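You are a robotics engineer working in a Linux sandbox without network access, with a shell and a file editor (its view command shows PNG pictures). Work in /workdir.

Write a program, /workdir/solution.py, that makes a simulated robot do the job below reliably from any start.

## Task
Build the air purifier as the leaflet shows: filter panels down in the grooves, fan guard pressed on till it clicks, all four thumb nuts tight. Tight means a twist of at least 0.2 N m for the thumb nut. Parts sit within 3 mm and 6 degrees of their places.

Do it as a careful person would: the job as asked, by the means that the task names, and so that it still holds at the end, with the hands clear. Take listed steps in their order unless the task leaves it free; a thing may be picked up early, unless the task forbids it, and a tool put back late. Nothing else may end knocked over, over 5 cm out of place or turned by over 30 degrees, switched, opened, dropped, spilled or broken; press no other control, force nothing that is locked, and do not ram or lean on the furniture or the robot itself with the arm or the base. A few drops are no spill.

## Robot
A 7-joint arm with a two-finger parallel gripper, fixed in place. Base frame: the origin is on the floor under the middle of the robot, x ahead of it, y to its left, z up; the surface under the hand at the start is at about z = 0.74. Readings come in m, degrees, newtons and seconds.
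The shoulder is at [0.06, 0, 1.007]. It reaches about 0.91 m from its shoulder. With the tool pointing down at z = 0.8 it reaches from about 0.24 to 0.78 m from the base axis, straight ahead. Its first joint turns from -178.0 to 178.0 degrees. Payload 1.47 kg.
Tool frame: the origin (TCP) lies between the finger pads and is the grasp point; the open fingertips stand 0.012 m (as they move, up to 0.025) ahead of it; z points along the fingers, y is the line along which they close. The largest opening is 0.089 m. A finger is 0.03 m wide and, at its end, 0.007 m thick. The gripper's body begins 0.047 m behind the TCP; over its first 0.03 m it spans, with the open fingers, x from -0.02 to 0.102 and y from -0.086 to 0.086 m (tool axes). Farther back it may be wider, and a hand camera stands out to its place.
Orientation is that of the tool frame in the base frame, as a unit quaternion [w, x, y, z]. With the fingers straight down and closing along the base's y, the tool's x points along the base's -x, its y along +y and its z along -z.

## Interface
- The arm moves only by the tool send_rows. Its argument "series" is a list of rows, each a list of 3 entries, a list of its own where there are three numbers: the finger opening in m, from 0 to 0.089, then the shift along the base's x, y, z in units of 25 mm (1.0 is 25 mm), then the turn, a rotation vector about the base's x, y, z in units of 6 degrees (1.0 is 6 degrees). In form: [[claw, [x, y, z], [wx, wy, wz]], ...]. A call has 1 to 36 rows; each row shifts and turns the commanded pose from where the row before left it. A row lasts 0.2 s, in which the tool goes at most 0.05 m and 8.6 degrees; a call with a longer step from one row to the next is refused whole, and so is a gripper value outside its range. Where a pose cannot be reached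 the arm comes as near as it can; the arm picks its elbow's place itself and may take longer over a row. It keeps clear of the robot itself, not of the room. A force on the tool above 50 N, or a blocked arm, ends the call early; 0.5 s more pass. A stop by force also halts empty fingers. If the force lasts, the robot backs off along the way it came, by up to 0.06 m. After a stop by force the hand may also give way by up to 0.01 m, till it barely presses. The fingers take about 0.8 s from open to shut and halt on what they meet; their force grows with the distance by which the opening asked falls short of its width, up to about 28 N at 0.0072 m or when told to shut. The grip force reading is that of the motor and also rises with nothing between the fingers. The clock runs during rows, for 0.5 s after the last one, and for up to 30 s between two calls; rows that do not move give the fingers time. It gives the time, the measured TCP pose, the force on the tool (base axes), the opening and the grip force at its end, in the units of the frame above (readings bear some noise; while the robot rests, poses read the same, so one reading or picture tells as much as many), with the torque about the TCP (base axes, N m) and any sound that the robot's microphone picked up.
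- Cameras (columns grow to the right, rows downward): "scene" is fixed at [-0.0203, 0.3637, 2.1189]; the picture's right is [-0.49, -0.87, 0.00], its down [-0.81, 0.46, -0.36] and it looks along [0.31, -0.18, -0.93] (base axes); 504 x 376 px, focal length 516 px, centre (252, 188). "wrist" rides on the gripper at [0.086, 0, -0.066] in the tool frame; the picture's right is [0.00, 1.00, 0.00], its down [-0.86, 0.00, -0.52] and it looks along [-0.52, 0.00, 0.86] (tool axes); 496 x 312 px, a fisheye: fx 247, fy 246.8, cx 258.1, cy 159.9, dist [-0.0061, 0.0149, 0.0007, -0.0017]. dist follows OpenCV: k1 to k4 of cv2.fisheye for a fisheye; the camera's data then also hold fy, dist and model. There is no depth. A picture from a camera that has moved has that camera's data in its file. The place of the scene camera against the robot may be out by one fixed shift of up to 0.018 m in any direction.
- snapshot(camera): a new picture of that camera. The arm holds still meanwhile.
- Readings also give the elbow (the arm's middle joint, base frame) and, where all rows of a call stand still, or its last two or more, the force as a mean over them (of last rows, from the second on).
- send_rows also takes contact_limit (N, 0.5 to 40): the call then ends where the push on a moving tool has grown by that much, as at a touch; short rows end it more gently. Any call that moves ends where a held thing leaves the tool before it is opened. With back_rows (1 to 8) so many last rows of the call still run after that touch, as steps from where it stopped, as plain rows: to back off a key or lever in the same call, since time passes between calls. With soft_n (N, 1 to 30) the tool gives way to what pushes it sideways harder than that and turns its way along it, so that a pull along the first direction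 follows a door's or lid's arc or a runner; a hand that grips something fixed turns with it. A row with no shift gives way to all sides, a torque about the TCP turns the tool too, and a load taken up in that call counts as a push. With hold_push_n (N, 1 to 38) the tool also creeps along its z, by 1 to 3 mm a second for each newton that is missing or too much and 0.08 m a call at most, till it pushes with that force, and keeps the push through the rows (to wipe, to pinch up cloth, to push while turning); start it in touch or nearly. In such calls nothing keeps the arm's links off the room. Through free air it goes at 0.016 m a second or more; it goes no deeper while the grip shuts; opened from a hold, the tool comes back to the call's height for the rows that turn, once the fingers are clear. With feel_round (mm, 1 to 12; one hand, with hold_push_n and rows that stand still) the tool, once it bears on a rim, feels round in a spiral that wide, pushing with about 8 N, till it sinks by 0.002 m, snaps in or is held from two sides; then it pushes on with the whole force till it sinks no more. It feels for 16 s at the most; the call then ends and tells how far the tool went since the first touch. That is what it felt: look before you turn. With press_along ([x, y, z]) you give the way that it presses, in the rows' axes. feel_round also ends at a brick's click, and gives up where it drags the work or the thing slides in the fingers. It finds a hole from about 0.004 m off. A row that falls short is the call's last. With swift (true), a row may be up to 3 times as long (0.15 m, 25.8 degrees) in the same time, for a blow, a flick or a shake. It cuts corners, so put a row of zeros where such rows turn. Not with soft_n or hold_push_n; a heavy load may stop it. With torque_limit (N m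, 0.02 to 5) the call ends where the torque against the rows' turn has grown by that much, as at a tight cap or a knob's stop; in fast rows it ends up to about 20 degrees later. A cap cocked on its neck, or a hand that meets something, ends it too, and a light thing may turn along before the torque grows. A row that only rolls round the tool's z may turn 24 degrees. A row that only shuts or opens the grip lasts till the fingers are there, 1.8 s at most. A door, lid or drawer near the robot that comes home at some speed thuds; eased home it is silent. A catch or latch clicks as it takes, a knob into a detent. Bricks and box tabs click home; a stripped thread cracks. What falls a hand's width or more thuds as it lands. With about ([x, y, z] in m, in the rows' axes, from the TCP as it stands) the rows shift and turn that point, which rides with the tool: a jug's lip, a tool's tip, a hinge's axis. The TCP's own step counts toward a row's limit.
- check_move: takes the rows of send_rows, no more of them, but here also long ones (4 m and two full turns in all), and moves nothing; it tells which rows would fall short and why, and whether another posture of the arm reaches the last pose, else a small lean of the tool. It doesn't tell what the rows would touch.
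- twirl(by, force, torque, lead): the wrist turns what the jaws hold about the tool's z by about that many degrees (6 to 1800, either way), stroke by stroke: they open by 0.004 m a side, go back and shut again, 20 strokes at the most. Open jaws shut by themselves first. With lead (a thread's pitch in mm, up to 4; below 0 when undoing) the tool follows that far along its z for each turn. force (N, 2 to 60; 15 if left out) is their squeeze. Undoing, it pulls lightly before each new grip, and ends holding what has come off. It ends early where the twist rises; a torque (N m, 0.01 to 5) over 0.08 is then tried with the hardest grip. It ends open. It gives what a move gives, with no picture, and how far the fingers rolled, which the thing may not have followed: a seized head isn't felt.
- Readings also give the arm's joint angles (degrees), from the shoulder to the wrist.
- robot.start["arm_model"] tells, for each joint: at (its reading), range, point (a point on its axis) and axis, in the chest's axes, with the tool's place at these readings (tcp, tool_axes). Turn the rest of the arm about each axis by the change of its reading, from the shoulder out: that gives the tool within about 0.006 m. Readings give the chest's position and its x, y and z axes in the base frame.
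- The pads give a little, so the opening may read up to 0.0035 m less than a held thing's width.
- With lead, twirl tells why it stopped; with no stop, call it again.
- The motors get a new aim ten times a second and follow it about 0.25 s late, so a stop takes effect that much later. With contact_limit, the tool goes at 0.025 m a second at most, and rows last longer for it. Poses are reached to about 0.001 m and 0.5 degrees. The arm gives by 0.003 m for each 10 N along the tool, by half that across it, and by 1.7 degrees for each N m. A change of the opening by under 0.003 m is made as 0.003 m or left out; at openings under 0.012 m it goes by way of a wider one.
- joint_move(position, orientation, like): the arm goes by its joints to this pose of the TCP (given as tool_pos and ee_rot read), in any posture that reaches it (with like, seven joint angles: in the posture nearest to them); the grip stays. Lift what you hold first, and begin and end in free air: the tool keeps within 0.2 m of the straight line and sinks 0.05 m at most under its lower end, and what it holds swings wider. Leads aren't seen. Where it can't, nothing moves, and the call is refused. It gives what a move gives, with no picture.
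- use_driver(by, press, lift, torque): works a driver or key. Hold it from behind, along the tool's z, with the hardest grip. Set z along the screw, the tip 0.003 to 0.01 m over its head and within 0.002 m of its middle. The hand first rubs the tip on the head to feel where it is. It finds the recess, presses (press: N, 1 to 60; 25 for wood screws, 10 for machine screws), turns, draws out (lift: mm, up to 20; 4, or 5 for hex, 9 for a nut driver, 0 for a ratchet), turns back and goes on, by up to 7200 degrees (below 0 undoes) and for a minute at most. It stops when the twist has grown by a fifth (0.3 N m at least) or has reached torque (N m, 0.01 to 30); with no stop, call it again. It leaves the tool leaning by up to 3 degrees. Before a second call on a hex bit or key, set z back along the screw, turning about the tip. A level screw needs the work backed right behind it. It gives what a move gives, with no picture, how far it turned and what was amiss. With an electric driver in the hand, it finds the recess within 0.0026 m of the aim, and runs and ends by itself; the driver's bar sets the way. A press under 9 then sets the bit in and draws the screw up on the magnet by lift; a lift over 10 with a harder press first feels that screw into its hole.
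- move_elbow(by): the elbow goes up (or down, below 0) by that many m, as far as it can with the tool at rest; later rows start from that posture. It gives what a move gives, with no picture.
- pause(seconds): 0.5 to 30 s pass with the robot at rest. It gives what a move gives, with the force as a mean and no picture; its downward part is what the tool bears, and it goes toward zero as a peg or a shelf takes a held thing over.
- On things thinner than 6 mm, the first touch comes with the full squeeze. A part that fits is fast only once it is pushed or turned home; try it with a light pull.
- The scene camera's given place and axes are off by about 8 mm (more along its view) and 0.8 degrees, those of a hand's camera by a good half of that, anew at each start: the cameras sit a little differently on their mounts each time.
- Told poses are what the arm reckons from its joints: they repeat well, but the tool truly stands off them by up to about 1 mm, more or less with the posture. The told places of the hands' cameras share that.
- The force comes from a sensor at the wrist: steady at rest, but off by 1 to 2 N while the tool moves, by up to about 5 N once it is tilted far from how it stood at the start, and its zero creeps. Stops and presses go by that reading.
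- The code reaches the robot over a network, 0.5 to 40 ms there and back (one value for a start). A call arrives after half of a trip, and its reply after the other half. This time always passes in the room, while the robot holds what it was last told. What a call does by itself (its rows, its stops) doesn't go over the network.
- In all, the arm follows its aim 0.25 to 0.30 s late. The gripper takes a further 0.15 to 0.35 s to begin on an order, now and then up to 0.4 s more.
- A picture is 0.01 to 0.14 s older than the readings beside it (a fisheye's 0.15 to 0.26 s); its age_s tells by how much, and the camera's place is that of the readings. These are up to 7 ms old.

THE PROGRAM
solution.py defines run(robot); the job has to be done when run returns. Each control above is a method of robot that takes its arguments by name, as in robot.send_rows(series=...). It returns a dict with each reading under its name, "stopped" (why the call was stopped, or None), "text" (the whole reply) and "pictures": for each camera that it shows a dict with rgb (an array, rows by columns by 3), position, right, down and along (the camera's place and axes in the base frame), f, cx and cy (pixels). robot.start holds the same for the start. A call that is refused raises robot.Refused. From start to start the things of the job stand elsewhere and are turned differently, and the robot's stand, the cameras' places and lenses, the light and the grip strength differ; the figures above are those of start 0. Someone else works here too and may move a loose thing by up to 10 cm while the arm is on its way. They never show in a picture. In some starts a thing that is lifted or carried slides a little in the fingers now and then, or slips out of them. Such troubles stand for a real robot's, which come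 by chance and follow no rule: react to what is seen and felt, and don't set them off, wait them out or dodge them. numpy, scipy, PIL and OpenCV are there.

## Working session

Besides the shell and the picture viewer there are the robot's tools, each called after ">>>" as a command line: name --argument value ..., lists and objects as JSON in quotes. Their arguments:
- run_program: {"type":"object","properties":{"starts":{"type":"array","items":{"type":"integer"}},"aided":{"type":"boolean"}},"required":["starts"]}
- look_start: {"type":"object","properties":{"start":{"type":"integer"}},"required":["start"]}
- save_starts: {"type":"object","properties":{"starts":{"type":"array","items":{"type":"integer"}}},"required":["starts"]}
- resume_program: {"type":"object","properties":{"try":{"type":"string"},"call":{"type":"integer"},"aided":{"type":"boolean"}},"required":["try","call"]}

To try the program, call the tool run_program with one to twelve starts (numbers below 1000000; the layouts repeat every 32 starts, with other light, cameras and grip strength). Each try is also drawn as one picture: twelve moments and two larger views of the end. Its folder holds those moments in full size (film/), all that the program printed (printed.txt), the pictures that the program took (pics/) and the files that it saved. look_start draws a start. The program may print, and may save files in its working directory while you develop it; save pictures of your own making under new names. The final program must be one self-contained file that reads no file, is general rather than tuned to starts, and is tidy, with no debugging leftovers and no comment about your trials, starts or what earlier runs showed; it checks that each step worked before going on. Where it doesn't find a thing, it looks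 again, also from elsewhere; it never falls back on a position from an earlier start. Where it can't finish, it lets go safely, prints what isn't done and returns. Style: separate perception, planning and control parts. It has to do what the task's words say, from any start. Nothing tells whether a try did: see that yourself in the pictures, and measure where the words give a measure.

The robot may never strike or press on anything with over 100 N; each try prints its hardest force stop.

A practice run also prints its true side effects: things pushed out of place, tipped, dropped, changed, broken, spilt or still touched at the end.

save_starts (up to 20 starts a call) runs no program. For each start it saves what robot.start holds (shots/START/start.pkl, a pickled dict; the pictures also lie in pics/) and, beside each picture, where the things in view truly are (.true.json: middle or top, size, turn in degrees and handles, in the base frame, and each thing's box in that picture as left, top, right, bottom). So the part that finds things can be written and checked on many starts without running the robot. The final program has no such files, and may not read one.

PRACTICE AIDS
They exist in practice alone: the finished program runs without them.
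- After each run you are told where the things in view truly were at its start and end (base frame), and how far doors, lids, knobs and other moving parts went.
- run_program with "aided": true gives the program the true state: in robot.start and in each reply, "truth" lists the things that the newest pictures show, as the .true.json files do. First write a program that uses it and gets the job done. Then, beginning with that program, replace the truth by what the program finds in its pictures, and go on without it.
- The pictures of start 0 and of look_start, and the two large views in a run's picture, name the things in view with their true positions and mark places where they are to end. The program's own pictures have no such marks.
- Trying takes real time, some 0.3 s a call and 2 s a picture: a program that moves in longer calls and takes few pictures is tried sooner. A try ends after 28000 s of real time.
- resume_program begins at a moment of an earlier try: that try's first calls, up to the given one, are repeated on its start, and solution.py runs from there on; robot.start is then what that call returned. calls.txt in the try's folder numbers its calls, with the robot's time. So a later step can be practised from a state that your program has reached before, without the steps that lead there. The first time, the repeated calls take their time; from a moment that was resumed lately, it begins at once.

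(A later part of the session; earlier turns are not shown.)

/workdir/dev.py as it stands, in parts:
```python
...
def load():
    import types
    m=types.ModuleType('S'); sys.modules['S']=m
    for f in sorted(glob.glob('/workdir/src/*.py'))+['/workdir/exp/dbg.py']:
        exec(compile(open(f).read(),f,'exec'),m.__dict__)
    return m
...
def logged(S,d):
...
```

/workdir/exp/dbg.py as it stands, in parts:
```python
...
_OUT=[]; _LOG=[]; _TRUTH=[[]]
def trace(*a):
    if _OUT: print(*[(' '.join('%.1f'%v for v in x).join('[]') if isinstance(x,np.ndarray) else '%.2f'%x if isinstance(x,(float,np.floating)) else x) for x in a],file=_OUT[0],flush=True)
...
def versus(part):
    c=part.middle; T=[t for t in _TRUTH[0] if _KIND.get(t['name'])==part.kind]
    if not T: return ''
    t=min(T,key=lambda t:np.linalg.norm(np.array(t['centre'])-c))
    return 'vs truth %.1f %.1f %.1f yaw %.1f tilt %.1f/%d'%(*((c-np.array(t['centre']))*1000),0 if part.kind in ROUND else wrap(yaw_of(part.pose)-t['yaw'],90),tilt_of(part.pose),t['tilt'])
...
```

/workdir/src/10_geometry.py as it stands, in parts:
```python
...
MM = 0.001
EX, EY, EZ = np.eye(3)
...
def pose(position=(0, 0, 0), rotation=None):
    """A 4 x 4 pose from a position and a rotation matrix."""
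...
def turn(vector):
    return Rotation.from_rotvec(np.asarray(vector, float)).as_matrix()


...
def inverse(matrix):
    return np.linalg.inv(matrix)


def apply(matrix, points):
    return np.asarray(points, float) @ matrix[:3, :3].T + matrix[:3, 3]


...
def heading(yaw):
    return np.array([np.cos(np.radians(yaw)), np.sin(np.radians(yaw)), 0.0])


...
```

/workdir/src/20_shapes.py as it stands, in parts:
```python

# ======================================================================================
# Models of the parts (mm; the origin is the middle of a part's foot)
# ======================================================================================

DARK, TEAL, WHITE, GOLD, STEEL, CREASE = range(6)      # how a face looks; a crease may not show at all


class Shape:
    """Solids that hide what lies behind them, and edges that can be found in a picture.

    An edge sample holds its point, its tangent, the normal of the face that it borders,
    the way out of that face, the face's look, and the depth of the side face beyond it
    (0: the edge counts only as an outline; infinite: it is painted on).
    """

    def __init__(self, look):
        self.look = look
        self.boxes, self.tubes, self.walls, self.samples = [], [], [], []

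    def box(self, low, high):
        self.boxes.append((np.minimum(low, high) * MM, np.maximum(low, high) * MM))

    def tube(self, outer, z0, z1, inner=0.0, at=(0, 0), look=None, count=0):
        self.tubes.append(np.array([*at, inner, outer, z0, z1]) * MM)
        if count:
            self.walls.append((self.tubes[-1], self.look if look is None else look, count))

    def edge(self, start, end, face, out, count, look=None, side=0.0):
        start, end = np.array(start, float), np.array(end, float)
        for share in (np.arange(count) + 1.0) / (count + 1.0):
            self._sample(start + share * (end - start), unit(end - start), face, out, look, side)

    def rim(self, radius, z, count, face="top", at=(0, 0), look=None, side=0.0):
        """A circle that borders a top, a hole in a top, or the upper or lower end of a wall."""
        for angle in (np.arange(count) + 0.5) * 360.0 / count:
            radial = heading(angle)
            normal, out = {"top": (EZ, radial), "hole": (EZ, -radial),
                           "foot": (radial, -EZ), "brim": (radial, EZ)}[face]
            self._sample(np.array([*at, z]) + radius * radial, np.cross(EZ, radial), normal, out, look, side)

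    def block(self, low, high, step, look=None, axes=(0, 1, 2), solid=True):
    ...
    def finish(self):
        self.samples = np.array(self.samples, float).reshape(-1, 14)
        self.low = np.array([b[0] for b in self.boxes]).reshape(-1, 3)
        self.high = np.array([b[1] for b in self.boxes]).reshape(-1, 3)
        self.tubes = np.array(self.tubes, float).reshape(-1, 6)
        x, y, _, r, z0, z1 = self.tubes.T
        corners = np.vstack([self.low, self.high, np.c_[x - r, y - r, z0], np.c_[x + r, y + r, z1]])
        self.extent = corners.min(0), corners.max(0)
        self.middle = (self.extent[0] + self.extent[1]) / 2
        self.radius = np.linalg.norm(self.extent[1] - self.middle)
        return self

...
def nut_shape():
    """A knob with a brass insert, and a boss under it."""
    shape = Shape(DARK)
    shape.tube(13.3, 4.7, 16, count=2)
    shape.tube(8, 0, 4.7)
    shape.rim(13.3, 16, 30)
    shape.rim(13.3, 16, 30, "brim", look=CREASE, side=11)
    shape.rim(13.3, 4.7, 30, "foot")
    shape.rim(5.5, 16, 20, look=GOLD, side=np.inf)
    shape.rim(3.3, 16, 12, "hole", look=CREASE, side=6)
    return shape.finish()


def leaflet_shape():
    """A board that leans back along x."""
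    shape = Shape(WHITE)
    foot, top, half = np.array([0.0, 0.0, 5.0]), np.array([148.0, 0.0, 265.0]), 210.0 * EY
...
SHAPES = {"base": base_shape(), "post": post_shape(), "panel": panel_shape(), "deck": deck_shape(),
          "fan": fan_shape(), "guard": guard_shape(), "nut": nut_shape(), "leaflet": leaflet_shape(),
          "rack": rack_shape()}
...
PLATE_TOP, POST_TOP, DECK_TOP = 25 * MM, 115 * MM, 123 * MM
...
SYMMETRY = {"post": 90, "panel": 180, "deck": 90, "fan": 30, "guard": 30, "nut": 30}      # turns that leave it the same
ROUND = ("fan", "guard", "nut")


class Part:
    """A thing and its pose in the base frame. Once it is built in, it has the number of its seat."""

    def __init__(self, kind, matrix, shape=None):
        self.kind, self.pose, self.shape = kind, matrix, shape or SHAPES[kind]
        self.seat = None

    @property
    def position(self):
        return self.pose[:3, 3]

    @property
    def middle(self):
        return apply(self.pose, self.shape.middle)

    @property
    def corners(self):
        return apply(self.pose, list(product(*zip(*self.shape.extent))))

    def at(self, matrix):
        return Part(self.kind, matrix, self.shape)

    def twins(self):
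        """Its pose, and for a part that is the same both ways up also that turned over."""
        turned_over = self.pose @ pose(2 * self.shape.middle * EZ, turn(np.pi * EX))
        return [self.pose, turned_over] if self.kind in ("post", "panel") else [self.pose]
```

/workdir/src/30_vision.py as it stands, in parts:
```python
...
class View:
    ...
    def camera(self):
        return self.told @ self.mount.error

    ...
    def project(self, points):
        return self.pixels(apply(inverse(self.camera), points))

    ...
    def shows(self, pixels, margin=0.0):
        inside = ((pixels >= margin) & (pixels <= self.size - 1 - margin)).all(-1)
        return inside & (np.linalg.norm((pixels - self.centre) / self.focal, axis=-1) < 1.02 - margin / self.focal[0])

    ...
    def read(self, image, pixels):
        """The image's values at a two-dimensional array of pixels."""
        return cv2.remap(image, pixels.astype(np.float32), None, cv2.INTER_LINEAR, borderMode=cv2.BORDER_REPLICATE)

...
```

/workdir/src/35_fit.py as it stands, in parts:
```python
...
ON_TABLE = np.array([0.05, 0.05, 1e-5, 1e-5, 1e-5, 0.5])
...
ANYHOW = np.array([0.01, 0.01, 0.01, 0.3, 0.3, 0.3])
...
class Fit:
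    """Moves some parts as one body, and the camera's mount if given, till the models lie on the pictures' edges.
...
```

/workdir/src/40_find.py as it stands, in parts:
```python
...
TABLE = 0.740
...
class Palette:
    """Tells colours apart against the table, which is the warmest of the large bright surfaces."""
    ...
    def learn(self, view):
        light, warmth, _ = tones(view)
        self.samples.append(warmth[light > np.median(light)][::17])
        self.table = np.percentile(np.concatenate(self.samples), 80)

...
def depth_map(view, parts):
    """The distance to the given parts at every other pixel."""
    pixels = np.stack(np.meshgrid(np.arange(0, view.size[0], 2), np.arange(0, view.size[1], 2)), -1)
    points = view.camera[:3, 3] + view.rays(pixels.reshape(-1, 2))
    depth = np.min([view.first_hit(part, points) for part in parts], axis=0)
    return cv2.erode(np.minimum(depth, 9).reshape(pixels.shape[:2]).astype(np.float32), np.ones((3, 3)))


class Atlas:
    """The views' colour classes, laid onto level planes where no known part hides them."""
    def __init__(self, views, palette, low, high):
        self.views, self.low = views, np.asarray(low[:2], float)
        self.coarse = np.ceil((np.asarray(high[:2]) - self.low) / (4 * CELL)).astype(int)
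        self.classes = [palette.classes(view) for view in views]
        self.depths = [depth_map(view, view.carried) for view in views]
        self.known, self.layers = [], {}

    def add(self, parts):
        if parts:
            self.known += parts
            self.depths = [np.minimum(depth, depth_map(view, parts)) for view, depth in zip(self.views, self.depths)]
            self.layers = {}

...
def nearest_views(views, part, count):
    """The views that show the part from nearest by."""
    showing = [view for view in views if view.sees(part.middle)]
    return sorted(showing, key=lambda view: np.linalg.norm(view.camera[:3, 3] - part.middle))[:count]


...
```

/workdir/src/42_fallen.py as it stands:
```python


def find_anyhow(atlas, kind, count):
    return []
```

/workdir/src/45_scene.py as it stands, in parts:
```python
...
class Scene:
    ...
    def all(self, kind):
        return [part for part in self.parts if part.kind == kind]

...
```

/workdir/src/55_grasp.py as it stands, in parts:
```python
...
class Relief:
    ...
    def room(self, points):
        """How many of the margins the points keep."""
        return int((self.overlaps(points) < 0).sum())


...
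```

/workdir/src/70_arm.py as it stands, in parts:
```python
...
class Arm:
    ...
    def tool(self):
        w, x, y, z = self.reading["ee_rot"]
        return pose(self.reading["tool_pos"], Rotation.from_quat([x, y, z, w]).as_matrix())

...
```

```bash
cd /workdir; cp -r src /tmp/src_v2; python - <<'E'
p='src/20_shapes.py'; s=open(p).read()
s=s.replace('''        """A circle that borders a top, a hole in a top, or the upper or lower end of a wall."""''','''        """A circle that borders a top, an underside, a hole in either, or the upper or lower end of a wall."""''')
s=s.replace('''            normal, out = {"top": (EZ, radial), "hole": (EZ, -radial),
''','''            normal, out = {"top": (EZ, radial), "hole": (EZ, -radial), "under": (-EZ, radial), "bore": (-EZ, -radial),
''')
s=s.replace('''        x, y, _, r, z0, z1 = self.tubes.T
        corners = np.vstack([self.low, self.high, np.c_[x - r, y - r, z0], np.c_[x + r, y + r, z1]])
        self.extent = corners.min(0), corners.max(0)
''','''        self.hull = np.array([corner for low, high in self.boxes for corner in product(*zip(low, high))]
                             + [(x, y, z) + radius * heading(angle) for x, y, _, radius, *ends in self.tubes
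                                for z in ends for angle in range(0, 360, 15)])
        self.extent = self.hull.min(0), self.hull.max(0)
''')
s=s.replace('''    shape.rim(3.3, 16, 12, "hole", look=CREASE, side=6)
''','''    shape.rim(3.3, 16, 12, "hole", look=CREASE, side=6)
    shape.rim(13.3, 4.7, 30, "under")
    shape.rim(13.3, 16, 30, "brim")
    shape.rim(8, 0, 20, "under")
    shape.rim(8, 0, 20, "under", look=CREASE, side=4.7)
    shape.rim(3.3, 0, 12, "bore", look=CREASE, side=6)
''')
s=s.replace('''ROUND = ("fan", "guard", "nut")
''','''ROUND = ("fan", "guard", "nut")
# The turns, about its own x and y, with which a part can come to rest on a level top.
RESTING = {"post": ((0, 0), (90, 0)), "panel": ((0, 0), (90, 0), (0, 90)), "nut": ((0, 0), (42, 0), (90, 0), (180, 0))}
''')
s=s.replace('''    def at(self, matrix):
''','''    @property
    def lowest(self):
        return apply(self.pose, self.shape.hull)[:, 2].min()

    def at(self, matrix):
''')
open(p,'w').write(s)
open('src/42_fallen.py','w').write('''

# ======================================================================================
# Perception: finding a part that has fallen, however it lies
# ======================================================================================

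THICKNESS = {"post": 0.05, "panel": 0.03, "deck": 0.2, "fan": 0.1, "guard": 0.125, "nut": 0.038}      # at the most


def skin(kind):
    """Points on a part's main body that have its colour, from its middle, and their normals times their areas."""
    shape, rows = SHAPES[kind], []
    if kind in ROUND:
        radius, z0, z1 = shape.tubes[0, 3:]
        for out, share in product(map(heading, range(0, 360, 24)), (0.25, 0.75)):
            rows.append([radius * out + (z0 + share * (z1 - z0)) * EZ, out * np.pi * radius * (z1 - z0) / 15])
            rows += [[radius * share ** 0.5 * out + z * EZ, way * np.pi * radius ** 2 / 30] for z, way in ((z0, -EZ), (z1, EZ))]
    else:
        low, high = shape.boxes[0] if kind == "deck" else shape.extent
        for axis, (end, sign) in product(range(3), ((low, -1), (high, 1))):
            counts = np.where(np.arange(3) == axis, 1, np.ceil((high - low) / (0.022 if kind == "deck" else 0.011)))
            cell = (high - low) / counts
            for index in np.ndindex(*counts.astype(int)):
                point = np.where(np.arange(3) == axis, end, low + (np.array(index) + 0.5) * cell)
                hole = kind == "deck" and np.hypot(*point[:2]) < 0.05
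                if not hole and not (kind == "panel" and axis == 1):
                    rows.append([point, sign * np.eye(3)[axis] * cell.prod() / cell[axis]])
    points, normals = np.array(rows).transpose(1, 0, 2)
    return (points - shape.middle).astype(np.float32), normals.astype(np.float32)


class Hunt:
    """Searches for the poses in which a part would cover most of what has its colour and is not explained yet.

    A guess is a rotation and the place of the part's middle. One that rests lies on a level top; others lie anyhow.
    """

    def __init__(self, atlas, kind):
        self.atlas, self.kind, self.shape = atlas, kind, SHAPES[kind]
        self.points, self.normals = skin(kind)
        self.random = np.random.default_rng(len(atlas.known))
        alike = [part for part in atlas.known if part.shape.look == self.shape.look or part.kind == "leaflet"]
        self.evidence = []
        for view, classes in zip(atlas.views, atlas.classes):
            free = cv2.resize(depth_map(view, view.carried + alike), tuple(view.size), interpolation=cv2.INTER_NEAREST) > 8
            size = int(THICKNESS[kind] * view.focal[0] / max(view.camera[2, 3] - TABLE - 0.1, 0.1))
            patches = cv2.morphologyEx(classes[..., self.shape.look] * free, cv2.MORPH_TOPHAT, np.ones((size, size)))
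            self.evidence.append((patches - 0.4) * free)

    def support(self, middles):
        """The height of the table, or of the base's plate or the deck, under each of the points."""
        heights = np.full(len(middles), TABLE)
        for plate in (part for part in self.atlas.known if part.kind in ("base", "deck")):
            over = (np.abs(apply(inverse(plate.pose), middles)[:, :2]) < 0.084).all(1)
            heights[over] = np.maximum(heights[over], plate.position[2] + plate.shape.high[0, 2] + 0.5 * MM)
        return heights

    def grounded(self, rotations, middles, rests):
        below = (rotations[:, 2] @ (self.shape.hull - self.shape.middle).T).min(1)
        z = self.support(middles) - below if rests else np.maximum(middles[:, 2], TABLE - below)
        return np.column_stack([middles[:, :2], z])

    def scores(self, rotations, middles):
        """The solid angle of the evidence that each guess covers, less that of what speaks against it."""
        rotations, total = rotations.astype(np.float32).transpose(0, 2, 1), 0.0
        points, normals = self.points @ rotations + middles[:, None].astype(np.float32), self.normals @ rotations
        for view, evidence, depth in zip(self.atlas.views, self.evidence, self.atlas.depths):
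            rays = points - view.camera[:3, 3]
            distance, pixels = np.linalg.norm(rays, axis=2), view.project(points)
            seen = view.shows(pixels) & (view.read(depth, pixels / 2) > distance - 0.01)
            total += (np.maximum(-(rays * normals).sum(2), 0) / distance ** 3 * seen * view.read(evidence, pixels)).sum(1)
        return total

    def first_guesses(self, rests, count):
        """Guesses that each put some point of the part on the line of sight through a piece of evidence."""
        eyes, rays = [], []
        for view, evidence in zip(self.atlas.views, self.evidence):
            rays.append(view.rays(np.argwhere(evidence > 0.2)[:, ::-1].astype(float)))
            eyes.append(np.tile(view.camera[:3, 3], (len(rays[-1]), 1)))
        eyes, rays = np.vstack([*eyes, EZ]), np.vstack([*rays, -EZ])
        chosen = self.random.choice(np.flatnonzero(rays[:, 2] < -0.3), count)
        tilts = np.array(RESTING.get(self.kind, [(0, 0)]))
        angles = np.column_stack([self.random.choice(tilts, count), self.random.uniform(0, 360, count)])
        rotations = (Rotation.from_euler("xyz", angles, degrees=True) if rests else Rotation.random(count, self.random)).as_matrix()
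        offsets = np.einsum("nij,nj->ni", rotations, self.random.choice(self.points, count))
        middles = self.grounded(rotations, np.zeros((count, 3)), False)
        middles[:, 2] += self.random.choice([0, 0, 0, 0.008, PLATE_TOP, DECK_TOP] if rests else np.linspace(0, 0.4, 20) ** 2, count)
        reach = (middles[:, 2] + offsets[:, 2] - eyes[chosen, 2]) / rays[chosen, 2]
        middles = self.grounded(rotations, eyes[chosen] + reach[:, None] * rays[chosen] - offsets, rests)
        inside = ((middles[:, :2] > self.atlas.low) & (middles[:, :2] < self.atlas.high)).all(1)
        return rotations[inside], middles[inside]

    def guesses(self, rests, chains=48, tries=24):
        """The best first guesses, a few at each place, each improved by smaller and smaller random steps."""
        rotations, middles = self.first_guesses(rests, 6000)
        kept = []
        for index in np.argsort(-self.scores(rotations, middles)) if len(middles) else ():
            if len(kept) < chains and (np.linalg.norm(middles[kept] - middles[index], axis=1) < self.shape.radius).sum() < 12:
                kept.append(index)
        rotations, middles, scores = rotations[kept], middles[kept], []
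        for size in np.geomspace(0.3, 0.02, 12) if kept else ():
            steps = self.random.normal(0, size, (len(kept), tries, 6)) * (1, 1, 1, not rests, not rests, 1)
            steps[:, 0] = 0
            steps = steps.reshape(-1, 6)
            rotations = turn(steps[:, 3:]) @ np.repeat(rotations, tries, 0)
            middles = self.grounded(rotations, np.repeat(middles, tries, 0) + 0.5 * self.shape.radius * steps[:, :3], rests)
            scores = self.scores(rotations, middles)
            best = scores.reshape(-1, tries).argmax(1) + tries * np.arange(len(kept))
            rotations, middles, scores = rotations[best], middles[best], scores[best]
        return [(score, Part(self.kind, pose(middle, rotation) @ pose(-self.shape.middle)))
                for score, rotation, middle in zip(scores, rotations, middles) if score > 0]


def same_pose(part, other, within):
    """Whether two parts of a kind fill the same room."""
    a, b = (apply(each.pose, [(0, 0, 0), 2 * each.shape.middle]) if each.kind in ROUND else each.corners for each in (part, other))
    return np.linalg.norm(a[:, None] - b, axis=2).min(1).max() < within and (part.kind not in ROUND or a[0] @ EZ - b[0, 2] < within)


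def find_anyhow(atlas, kind, phantoms):
    """Parts of the kind in any pose, checked by their edges; the surest first."""
    hunt, merits = Hunt(atlas, kind), {}
    for rests in (True, False):
        tried = []
        for score, part in sorted(hunt.guesses(rests), key=lambda guess: -guess[0]):
            if len(tried) < 24 and not any(same_pose(part, other, 0.003) for other in tried):
                tried.append(part.at(part.pose))
                fit = Fit([part], nearest_views(atlas.views, part, 4), atlas.known, (5, 3, 2, 2),
                          ON_TABLE if rests else ANYHOW, pose(part.middle))
                trace("    anyhow", kind, rests, score * 1000, fit.agreement, fit.agreeing, part.middle * 1000, versus(part))  #dbg
                if fit.agreement > 0.55 and fit.agreeing > 40 and not any(same_pose(part, other, 0.004) for other in phantoms):
                    part.askew = not rests
                    merits[part] = fit.agreeing * fit.agreement ** 2 * (1.25 if rests else 1)
    found = []
    for part in sorted(merits, key=merits.get, reverse=True):
        if all(np.linalg.norm(part.middle - other.middle) > part.shape.radius for other in found):
            found.append(part)
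    return found
''')
p='src/40_find.py'; s=open(p).read()
s=s.replace("self.views, self.low = views, np.asarray(low[:2], float)\n        self.coarse = np.ceil((np.asarray(high[:2]) - self.low)","self.views, self.low, self.high = views, np.array(low[:2]), np.array(high[:2])\n        self.coarse = np.ceil((self.high - self.low)")
open(p,'w').write(s)
p='src/20_shapes.py'; s=open(p).read()
s=s.replace("        self.seat = None\n","        self.seat, self.askew = None, False\n")
open(p,'w').write(s)
E
cat > t8.py <<'E'
import dev,numpy as np,sys,time,pickle,io
S=dev.load()
def run(d,calls,kind,verbose=0,drop=None):
    V=dev.logged(S,d); views=[V[c] for c in calls]; pal=S.Palette()
    for c in sorted(V)[:12]: pal.learn(V[c])
    S._TRUTH[0]=[t for v in views for t in v.truth]
    out=io.StringIO(); S._OUT[:]=[out]
    c=np.mean([v.tool[:3,3] for v in views],0); t0=time.time()
    at=S.Atlas(views,pal,c-0.4,c+0.4); known=[p for p in views[-1].parts if not (drop and p.kind==kind and p.seat is None)]; at.add(known)
    F=S.find_anyhow(at,kind,[])
    if verbose: print('\n'.join(l[11:] for l in sorted(out.getvalue().splitlines(),key=lambda l:-float(l.split()[4]))[:verbose]))
    print(d,calls[0],kind,'%.1fs'%(time.time()-t0),[(p.askew,S.versus(p)[9:]) for p in F])
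    return views,F,known
if __name__=='__main__':
    V=dev.logged(S,'017_start6'); print([c for c in V if 378<c<392 or 670<c<735])
E
python t8.py
```

```text
[381, 383, 385, 387, 390, 675, 682, 684, 686, 688, 691, 694, 697, 699, 702, 709, 715, 718, 720, 722, 724, 726, 728, 730, 732, 734]
```

```bash
cd /workdir && ls && wc -l src/* && cat build.py && cat src/10_geometry.py src/20_shapes.py
```

```text
build.py
dev.py
dims.py
dims2.py
exp
g.sh
kin.py
leaf.py
measure.py
mounts.pkl
o.png
pics
runs
shots
solution.py
src
start0
t1.py
t2.py
t3.py
t4.py
t5.py
t6.py
t7.py
t7b.py
t8.py
tfind.py
tfind2.py
tmp
tmp.png
tplan.py
   81 src/10_geometry.py
  302 src/20_shapes.py
  147 src/30_vision.py
   80 src/35_fit.py
  191 src/40_find.py
  138 src/42_fallen.py
  154 src/45_scene.py
  100 src/50_reach.py
  257 src/55_grasp.py
  109 src/70_arm.py
  433 src/80_builder.py
   11 src/99_run.py
 2003 total
import sys,glob,re
src=''.join(open(f).read() for f in sorted(glob.glob('/workdir/src/*.py')))
if len(sys.argv)==1: src=''.join(l for l in src.splitlines(True) if not l.rstrip().endswith('#dbg'))
for f in sys.argv[1:]: src+='\n\n'+open(f).read()
open('/workdir/solution.py','w').write(src.rstrip()+'\n')
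"""Assembles the air purifier: posts, filter panels, fan deck, fan, guard and thumb nuts."""
import re
from functools import lru_cache
from itertools import product

import cv2
import numpy as np
from scipy import ndimage
from scipy.linalg import block_diag
from scipy.spatial.transform import Rotation

MM = 0.001
EX, EY, EZ = np.eye(3)


# ======================================================================================
# Geometry
# ======================================================================================

def pose(position=(0, 0, 0), rotation=None):
    """A 4 x 4 pose from a position and a rotation matrix."""
    matrix = np.eye(4)
    matrix[:3, 3] = position
    if rotation is not None:
        matrix[:3, :3] = rotation
    return matrix


def turn(vector):
    return Rotation.from_rotvec(np.asarray(vector, float)).as_matrix()


def rotvec(rotation):
    return Rotation.from_matrix(rotation[:3, :3]).as_rotvec()


def upright(x, y, z, yaw=0.0):
    """The pose of a thing that stands upright, turned by yaw degrees."""
    return pose((x, y, z), turn(EZ * np.radians(yaw)))


def shifted(matrix, offset):
    return pose(matrix[:3, 3] + offset, matrix[:3, :3])


def inverse(matrix):
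    return np.linalg.inv(matrix)


def apply(matrix, points):
    return np.asarray(points, float) @ matrix[:3, :3].T + matrix[:3, 3]


def yaw_of(matrix):
    return np.degrees(np.arctan2(matrix[1, 0], matrix[0, 0]))


def tilt_of(matrix):
    return np.degrees(np.arccos(np.clip(matrix[2, 2], -1, 1)))


def azimuth(point):
    return np.degrees(np.arctan2(point[1], point[0]))


def heading(yaw):
    return np.array([np.cos(np.radians(yaw)), np.sin(np.radians(yaw)), 0.0])


def wrap(angle, period=360.0):
    return (angle + period / 2) % period - period / 2


def unit(vectors):
    return vectors / np.maximum(np.linalg.norm(vectors, axis=-1, keepdims=True), 1e-12)


def gap(a, b):
    """The level distance between two points."""
    return float(np.hypot(a[0] - b[0], a[1] - b[1]))


# ======================================================================================
# Models of the parts (mm; the origin is the middle of a part's foot)
# ======================================================================================

DARK, TEAL, WHITE, GOLD, STEEL, CREASE = range(6)      # how a face looks; a crease may not show at all


class Shape:
    """Solids that hide what lies behind them, and edges that can be found in a picture.

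    An edge sample holds its point, its tangent, the normal of the face that it borders,
    the way out of that face, the face's look, and the depth of the side face beyond it
    (0: the edge counts only as an outline; infinite: it is painted on).
    """

    def __init__(self, look):
        self.look = look
        self.boxes, self.tubes, self.walls, self.samples = [], [], [], []

    def box(self, low, high):
        self.boxes.append((np.minimum(low, high) * MM, np.maximum(low, high) * MM))

    def tube(self, outer, z0, z1, inner=0.0, at=(0, 0), look=None, count=0):
        self.tubes.append(np.array([*at, inner, outer, z0, z1]) * MM)
        if count:
            self.walls.append((self.tubes[-1], self.look if look is None else look, count))

    def edge(self, start, end, face, out, count, look=None, side=0.0):
        start, end = np.array(start, float), np.array(end, float)
        for share in (np.arange(count) + 1.0) / (count + 1.0):
            self._sample(start + share * (end - start), unit(end - start), face, out, look, side)

    def rim(self, radius, z, count, face="top", at=(0, 0), look=None, side=0.0):
        """A circle that borders a top, an underside, a hole in either, or the upper or lower end of a wall."""
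        for angle in (np.arange(count) + 0.5) * 360.0 / count:
            radial = heading(angle)
            normal, out = {"top": (EZ, radial), "hole": (EZ, -radial), "under": (-EZ, radial), "bore": (-EZ, -radial),
                           "foot": (radial, -EZ), "brim": (radial, EZ)}[face]
            self._sample(np.array([*at, z]) + radius * radial, np.cross(EZ, radial), normal, out, look, side)

    def block(self, low, high, step, look=None, axes=(0, 1, 2), solid=True):
        """A box with those of its edges that run along the given axes."""
        low, high = np.minimum(low, high).astype(float), np.maximum(low, high).astype(float)
        if solid:
            self.box(low, high)
        for along in axes:
            for face, out in (((along + 1) % 3, (along + 2) % 3), ((along + 2) % 3, (along + 1) % 3)):
                for up, over in ((1, 1), (1, -1), (-1, 1), (-1, -1)):
                    start = low.copy()
                    start[face] = (high if up > 0 else low)[face]
                    start[out] = (high if over > 0 else low)[out]
                    end = start.copy()
                    end[along] = high[along]
                    count = max(1, int(round((high - low)[along] / step)))
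                    self.edge(start, end, up * np.eye(3)[face], over * np.eye(3)[out], count, look)

    def plate(self, half, z0, z1, count, raised=False):
        """A square plate with the outline of its top or, if it stands raised, with its whole outline."""
        self.box((-half, -half, z0), (half, half, z1))
        for angle in range(0, 360, 90):
            out, along = heading(angle), heading(angle + 90)
            top, foot = half * out + z1 * EZ, half * out + (z0 + 0.3) * EZ
            self.edge(top - half * along, top + half * along, EZ, out, count, side=0 if raised else z1 - z0)
            if raised:
                self.edge(foot - half * along, foot + half * along, out, -EZ, count)

    def _sample(self, point, tangent, face, out, look, side):
        self.samples.append([*(point * MM), *tangent, *face, *out, self.look if look is None else look, side * MM])

    def finish(self):
        self.samples = np.array(self.samples, float).reshape(-1, 14)
        self.low = np.array([b[0] for b in self.boxes]).reshape(-1, 3)
        self.high = np.array([b[1] for b in self.boxes]).reshape(-1, 3)
        self.tubes = np.array(self.tubes, float).reshape(-1, 6)
        self.hull = np.array([corner for low, high in self.boxes for corner in product(*zip(low, high))]
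                             + [(x, y, z) + radius * heading(angle) for x, y, _, radius, *ends in self.tubes
                                for z in ends for angle in range(0, 360, 15)])
        self.extent = self.hull.min(0), self.hull.max(0)
        self.middle = (self.extent[0] + self.extent[1]) / 2
        self.radius = np.linalg.norm(self.extent[1] - self.middle)
        return self

    def edges_from(self, eye):
        """All edge samples, with the outlines of round walls as seen from the eye."""
        rows = [self.samples]
        for (x, y, _, radius, z0, z1), look, count in self.walls:
            away = eye[:2] - (x, y)
            distance = np.hypot(*away)
            if distance < 1.2 * radius:
                continue
            for sign in (1, -1):
                out = heading(azimuth(away) + sign * np.degrees(np.arccos(radius / distance)))
                face = np.cross(out, EZ) * sign
                for z in z0 + (z1 - z0) * (np.arange(count) + 1.0) / (count + 1.0):
                    rows.append([[*(np.array([x, y, z]) + radius * out), *EZ, *face, *out, look, -1.0]])
        return np.vstack(rows)

    def first_hit(self, eye, rays):
        """How far along each ray, in lengths of that ray, the first solid lies."""
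        rays = np.where(np.abs(rays) < 1e-9, 1e-9, rays)[:, None, :]
        a, b = (self.low - eye) / rays, (self.high - eye) / rays
        enter, leave = np.minimum(a, b).max(2), np.maximum(a, b).min(2)
        hits = [np.where((enter < leave) & (enter > 0), enter, np.inf)]
        if len(self.tubes):
            a, b = (self.tubes[:, 4] - eye[2]) / rays[..., 2], (self.tubes[:, 5] - eye[2]) / rays[..., 2]
            offset = eye[:2] - self.tubes[:, :2]
            speed = (rays[..., :2] ** 2).sum(2)
            nearest = -(rays[..., :2] * offset).sum(2) / speed
            miss = (offset ** 2).sum(1) - nearest ** 2 * speed
            inner, outer = (np.sqrt(np.maximum(self.tubes[:, k] ** 2 - miss, 0) / speed) for k in (2, 3))
            enter = np.maximum(np.minimum(a, b), nearest - outer)
            leave = np.minimum(np.maximum(a, b), nearest + outer)
            enter = np.where(np.abs(enter - nearest) < inner, nearest + inner, enter)
            hits.append(np.where((enter < leave) & (enter > 0), enter, np.inf))
        return np.hstack(hits).min(1)


CORNERS = ((1, 1), (-1, 1), (-1, -1), (1, -1))
ROD_AT = 66.0


def base_shape():
    shape = Shape(WHITE)
    shape.plate(83.5, 0, 23.4, 36)
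    for at in ROD_AT * np.array(CORNERS):
        shape.block((*(at - 3.85), 23.4), (*(at + 3.85), 113), 11, STEEL, axes=(2,))
        shape.tube(3.0, 113, 133.5, at=at, look=STEEL, count=5)
    return shape.finish()


def post_shape():
    """A square core with a bore, and four ribs with the grooves between them."""
    shape = Shape(DARK)
    half, groove, core, bore, height = 13.85, 6.7, 8.8, 5.7, 90.1
    shape.block((-core, -core, 0), (core, core, height), 4, axes=(0, 1))
    for x, y in CORNERS:
        shape.block((x * groove, y * groove, 0), (x * half, y * half, height), 3.4, axes=(0, 1))
        shape.block((x * groove, y * groove, 0), (x * half, y * half, height), 6, axes=(2,), solid=False)
    for angle, (end, way) in product(range(0, 360, 90), ((height * EZ, EZ), (0 * EZ, -EZ))):
        out, along = heading(angle), heading(angle + 90)
        for depth, a, b, count, side in ((half, -half, -groove, 3, 7), (half, groove, half, 3, 7), (core, -groove, groove, 5, 4)):
            shape.edge(end + depth * out + a * along, end + depth * out + b * along, out, way, count, CREASE, side)
        shape.edge(end + bore * out - 5 * along, end + bore * out + 5 * along, way, -out, 4, CREASE, 10)
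    return shape.finish()


def panel_shape():
    shape = Shape(TEAL)
    x, y, height = 56.0, 5.8, 88.75
    shape.block((-x, -y, 0), (x, y, height), 4.2)
    for sign, (z, way) in product((1, -1), ((height, EZ), (0, -EZ))):
        shape.edge((sign * x, -y, z), (sign * x, y, z), way, sign * EX, 8, CREASE, height)
    return shape.finish()


def deck_shape():
    shape = Shape(WHITE)
    shape.plate(83.8, 0, 8, 36, raised=True)
    shape.tube(48.7, 8, 29.2, inner=45)
    shape.rim(45, 29.2, 48, "hole", look=CREASE, side=22)
    shape.rim(48.7, 29.2, 48, "top", look=CREASE, side=22)
    for at in ROD_AT * np.array(CORNERS):
        shape.rim(3.85, 8, 12, "hole", at=at, side=np.inf)
    return shape.finish()


def fan_shape():
    shape = Shape(DARK)
    shape.tube(44, 0, 17, count=3)
    shape.tube(16, 17, 33.3)
    shape.rim(44, 17, 60)
    shape.rim(44, 0, 60, "foot")
    shape.rim(10.9, 33.3, 48, look=GOLD, side=np.inf)
    return shape.finish()


def guard_shape():
    shape = Shape(TEAL)
    shape.tube(53.1, 0, 38.4, count=6)
    shape.tube(15, 38.4, 50.6)
    shape.rim(53.1, 38.4, 72)
    shape.rim(53.1, 0, 72, "foot")
    shape.rim(53.1, 38.4, 72, "brim", look=CREASE, side=3)
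    shape.rim(15, 50.6, 30, look=CREASE, side=14)
    return shape.finish()


def nut_shape():
    """A knob with a brass insert, and a boss under it."""
    shape = Shape(DARK)
    shape.tube(13.3, 4.7, 16, count=2)
    shape.tube(8, 0, 4.7)
    shape.rim(13.3, 16, 30)
    shape.rim(13.3, 16, 30, "brim", look=CREASE, side=11)
    shape.rim(13.3, 4.7, 30, "foot")
    shape.rim(5.5, 16, 20, look=GOLD, side=np.inf)
    shape.rim(3.3, 16, 12, "hole", look=CREASE, side=6)
    shape.rim(13.3, 4.7, 30, "under")
    shape.rim(13.3, 16, 30, "brim")
    shape.rim(8, 0, 20, "under")
    shape.rim(8, 0, 20, "under", look=CREASE, side=4.7)
    shape.rim(3.3, 0, 12, "bore", look=CREASE, side=6)
    return shape.finish()


def leaflet_shape():
    """A board that leans back along x."""
    shape = Shape(WHITE)
    foot, top, half = np.array([0.0, 0.0, 5.0]), np.array([148.0, 0.0, 265.0]), 210.0 * EY
    up = unit(top - foot)
    for low in np.arange(0, 1, 0.05):
        shape.box(foot + low * (top - foot) - half + 6 * EX, foot + (low + 0.05) * (top - foot) + half + 6 * EX)
    for start, end, out in ((foot - half, foot + half, -up), (top - half, top + half, up),
                            (foot - half, top - half, -EY), (foot + half, top + half, EY)):
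        shape.edge(start, end, np.cross(up, EY), out, 30, side=np.inf)
    return shape.finish()


def rack_shape():
    """The piece of the rack in which one panel stands."""
    shape = Shape(WHITE)
    shape.box((-60, -34, -10), (60, 34, 18))
    return shape.finish()


def fingertip_reach(opening):
    """How far the fingertips stand ahead of the TCP; the fingers swing on 55 mm links."""
    return np.sqrt(0.055 ** 2 - (opening / 2 - 0.009) ** 2) - 0.030


def hand_shape(opening):
    """The fingers and the gripper's body in the tool's frame, with the outline of the fingers' ends."""
    shape = Shape(DARK)
    half, tip = opening / 2 / MM, (fingertip_reach(opening) / MM - 1.45) * EZ
    for way in (EY, -EY):
        inner, outer, near, far = tip + half * way, tip + (half + 7.9) * way, 15 * EX, -14.55 * EX
        shape.box(inner + far, outer + near - 17 * EZ)
        shape.box(inner - 15.5 * EX - 17 * EZ, outer + 4 * way + 15.5 * EX - 45 * EZ)
        shape.box(inner + 2 * way - 18 * EX - 45 * EZ, outer + 14 * way + 18 * EX - 80 * EZ)
        shape.box(outer + 14 * way - 18 * EX - 52 * EZ, outer + 34 * way + 18 * EX - 80 * EZ)
        shape.edge(inner + near + 1.5 * way, outer + near - 1.5 * way, EX, EZ, 4)
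        shape.edge(inner + 0.8 * near, inner + 0.8 * far, -way, EZ, 8)
        shape.edge(inner + far - 3 * EZ, inner + far - 16 * EZ, -way, -EX, 6)
        shape.edge(outer + near - 2 * EZ, outer + near - 14 * EZ, EX, way, 6)
    shape.box((-40, -60, -200), (40, 60, -55))
    return shape.finish()


SHAPES = {"base": base_shape(), "post": post_shape(), "panel": panel_shape(), "deck": deck_shape(),
          "fan": fan_shape(), "guard": guard_shape(), "nut": nut_shape(), "leaflet": leaflet_shape(),
          "rack": rack_shape()}

# The places of the parts on the base.
PLATE_TOP, POST_TOP, DECK_TOP = 25 * MM, 115 * MM, 123 * MM
SEATS = {
    "post": [upright(*ROD_AT * MM * np.array(corner), PLATE_TOP) for corner in CORNERS],
    "panel": [upright(*ROD_AT * MM * heading(yaw)[:2], PLATE_TOP, yaw + 90) for yaw in range(0, 360, 90)],
    "deck": [upright(0, 0, POST_TOP)],
    "fan": [upright(0, 0, DECK_TOP + 2 * MM)],
    "guard": [upright(0, 0, DECK_TOP + 2 * MM)],
    "nut": [upright(*ROD_AT * MM * np.array(corner), DECK_TOP) for corner in CORNERS],
}
# How far over its seat a part first meets what takes it, and how far over it stays until it is pressed or screwed.
ENTRY = {"post": 0.109, "panel": 0.090, "deck": 0.019, "fan": 0.020, "guard": 0.020, "nut": 0.011}
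RESTS_AT = {"post": 0.0, "panel": 0.0, "deck": 0.0, "fan": 0.0, "guard": 0.001, "nut": 0.0055}
SYMMETRY = {"post": 90, "panel": 180, "deck": 90, "fan": 30, "guard": 30, "nut": 30}      # turns that leave it the same
ROUND = ("fan", "guard", "nut")
# The turns, about its own x and y, with which a part can come to rest on a level top.
RESTING = {"post": ((0, 0), (90, 0)), "panel": ((0, 0), (90, 0), (0, 90)), "nut": ((0, 0), (42, 0), (90, 0), (180, 0))}


class Part:
    """A thing and its pose in the base frame. Once it is built in, it has the number of its seat."""

    def __init__(self, kind, matrix, shape=None):
        self.kind, self.pose, self.shape = kind, matrix, shape or SHAPES[kind]
        self.seat, self.askew = None, False

    @property
    def position(self):
        return self.pose[:3, 3]

    @property
    def middle(self):
        return apply(self.pose, self.shape.middle)

    @property
    def corners(self):
        return apply(self.pose, list(product(*zip(*self.shape.extent))))

    @property
    def lowest(self):
        return apply(self.pose, self.shape.hull)[:, 2].min()

    def at(self, matrix):
        return Part(self.kind, matrix, self.shape)

    def twins(self):
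        """Its pose, and for a part that is the same both ways up also that turned over."""
        turned_over = self.pose @ pose(2 * self.shape.middle * EZ, turn(np.pi * EX))
        return [self.pose, turned_over] if self.kind in ("post", "panel") else [self.pose]
```

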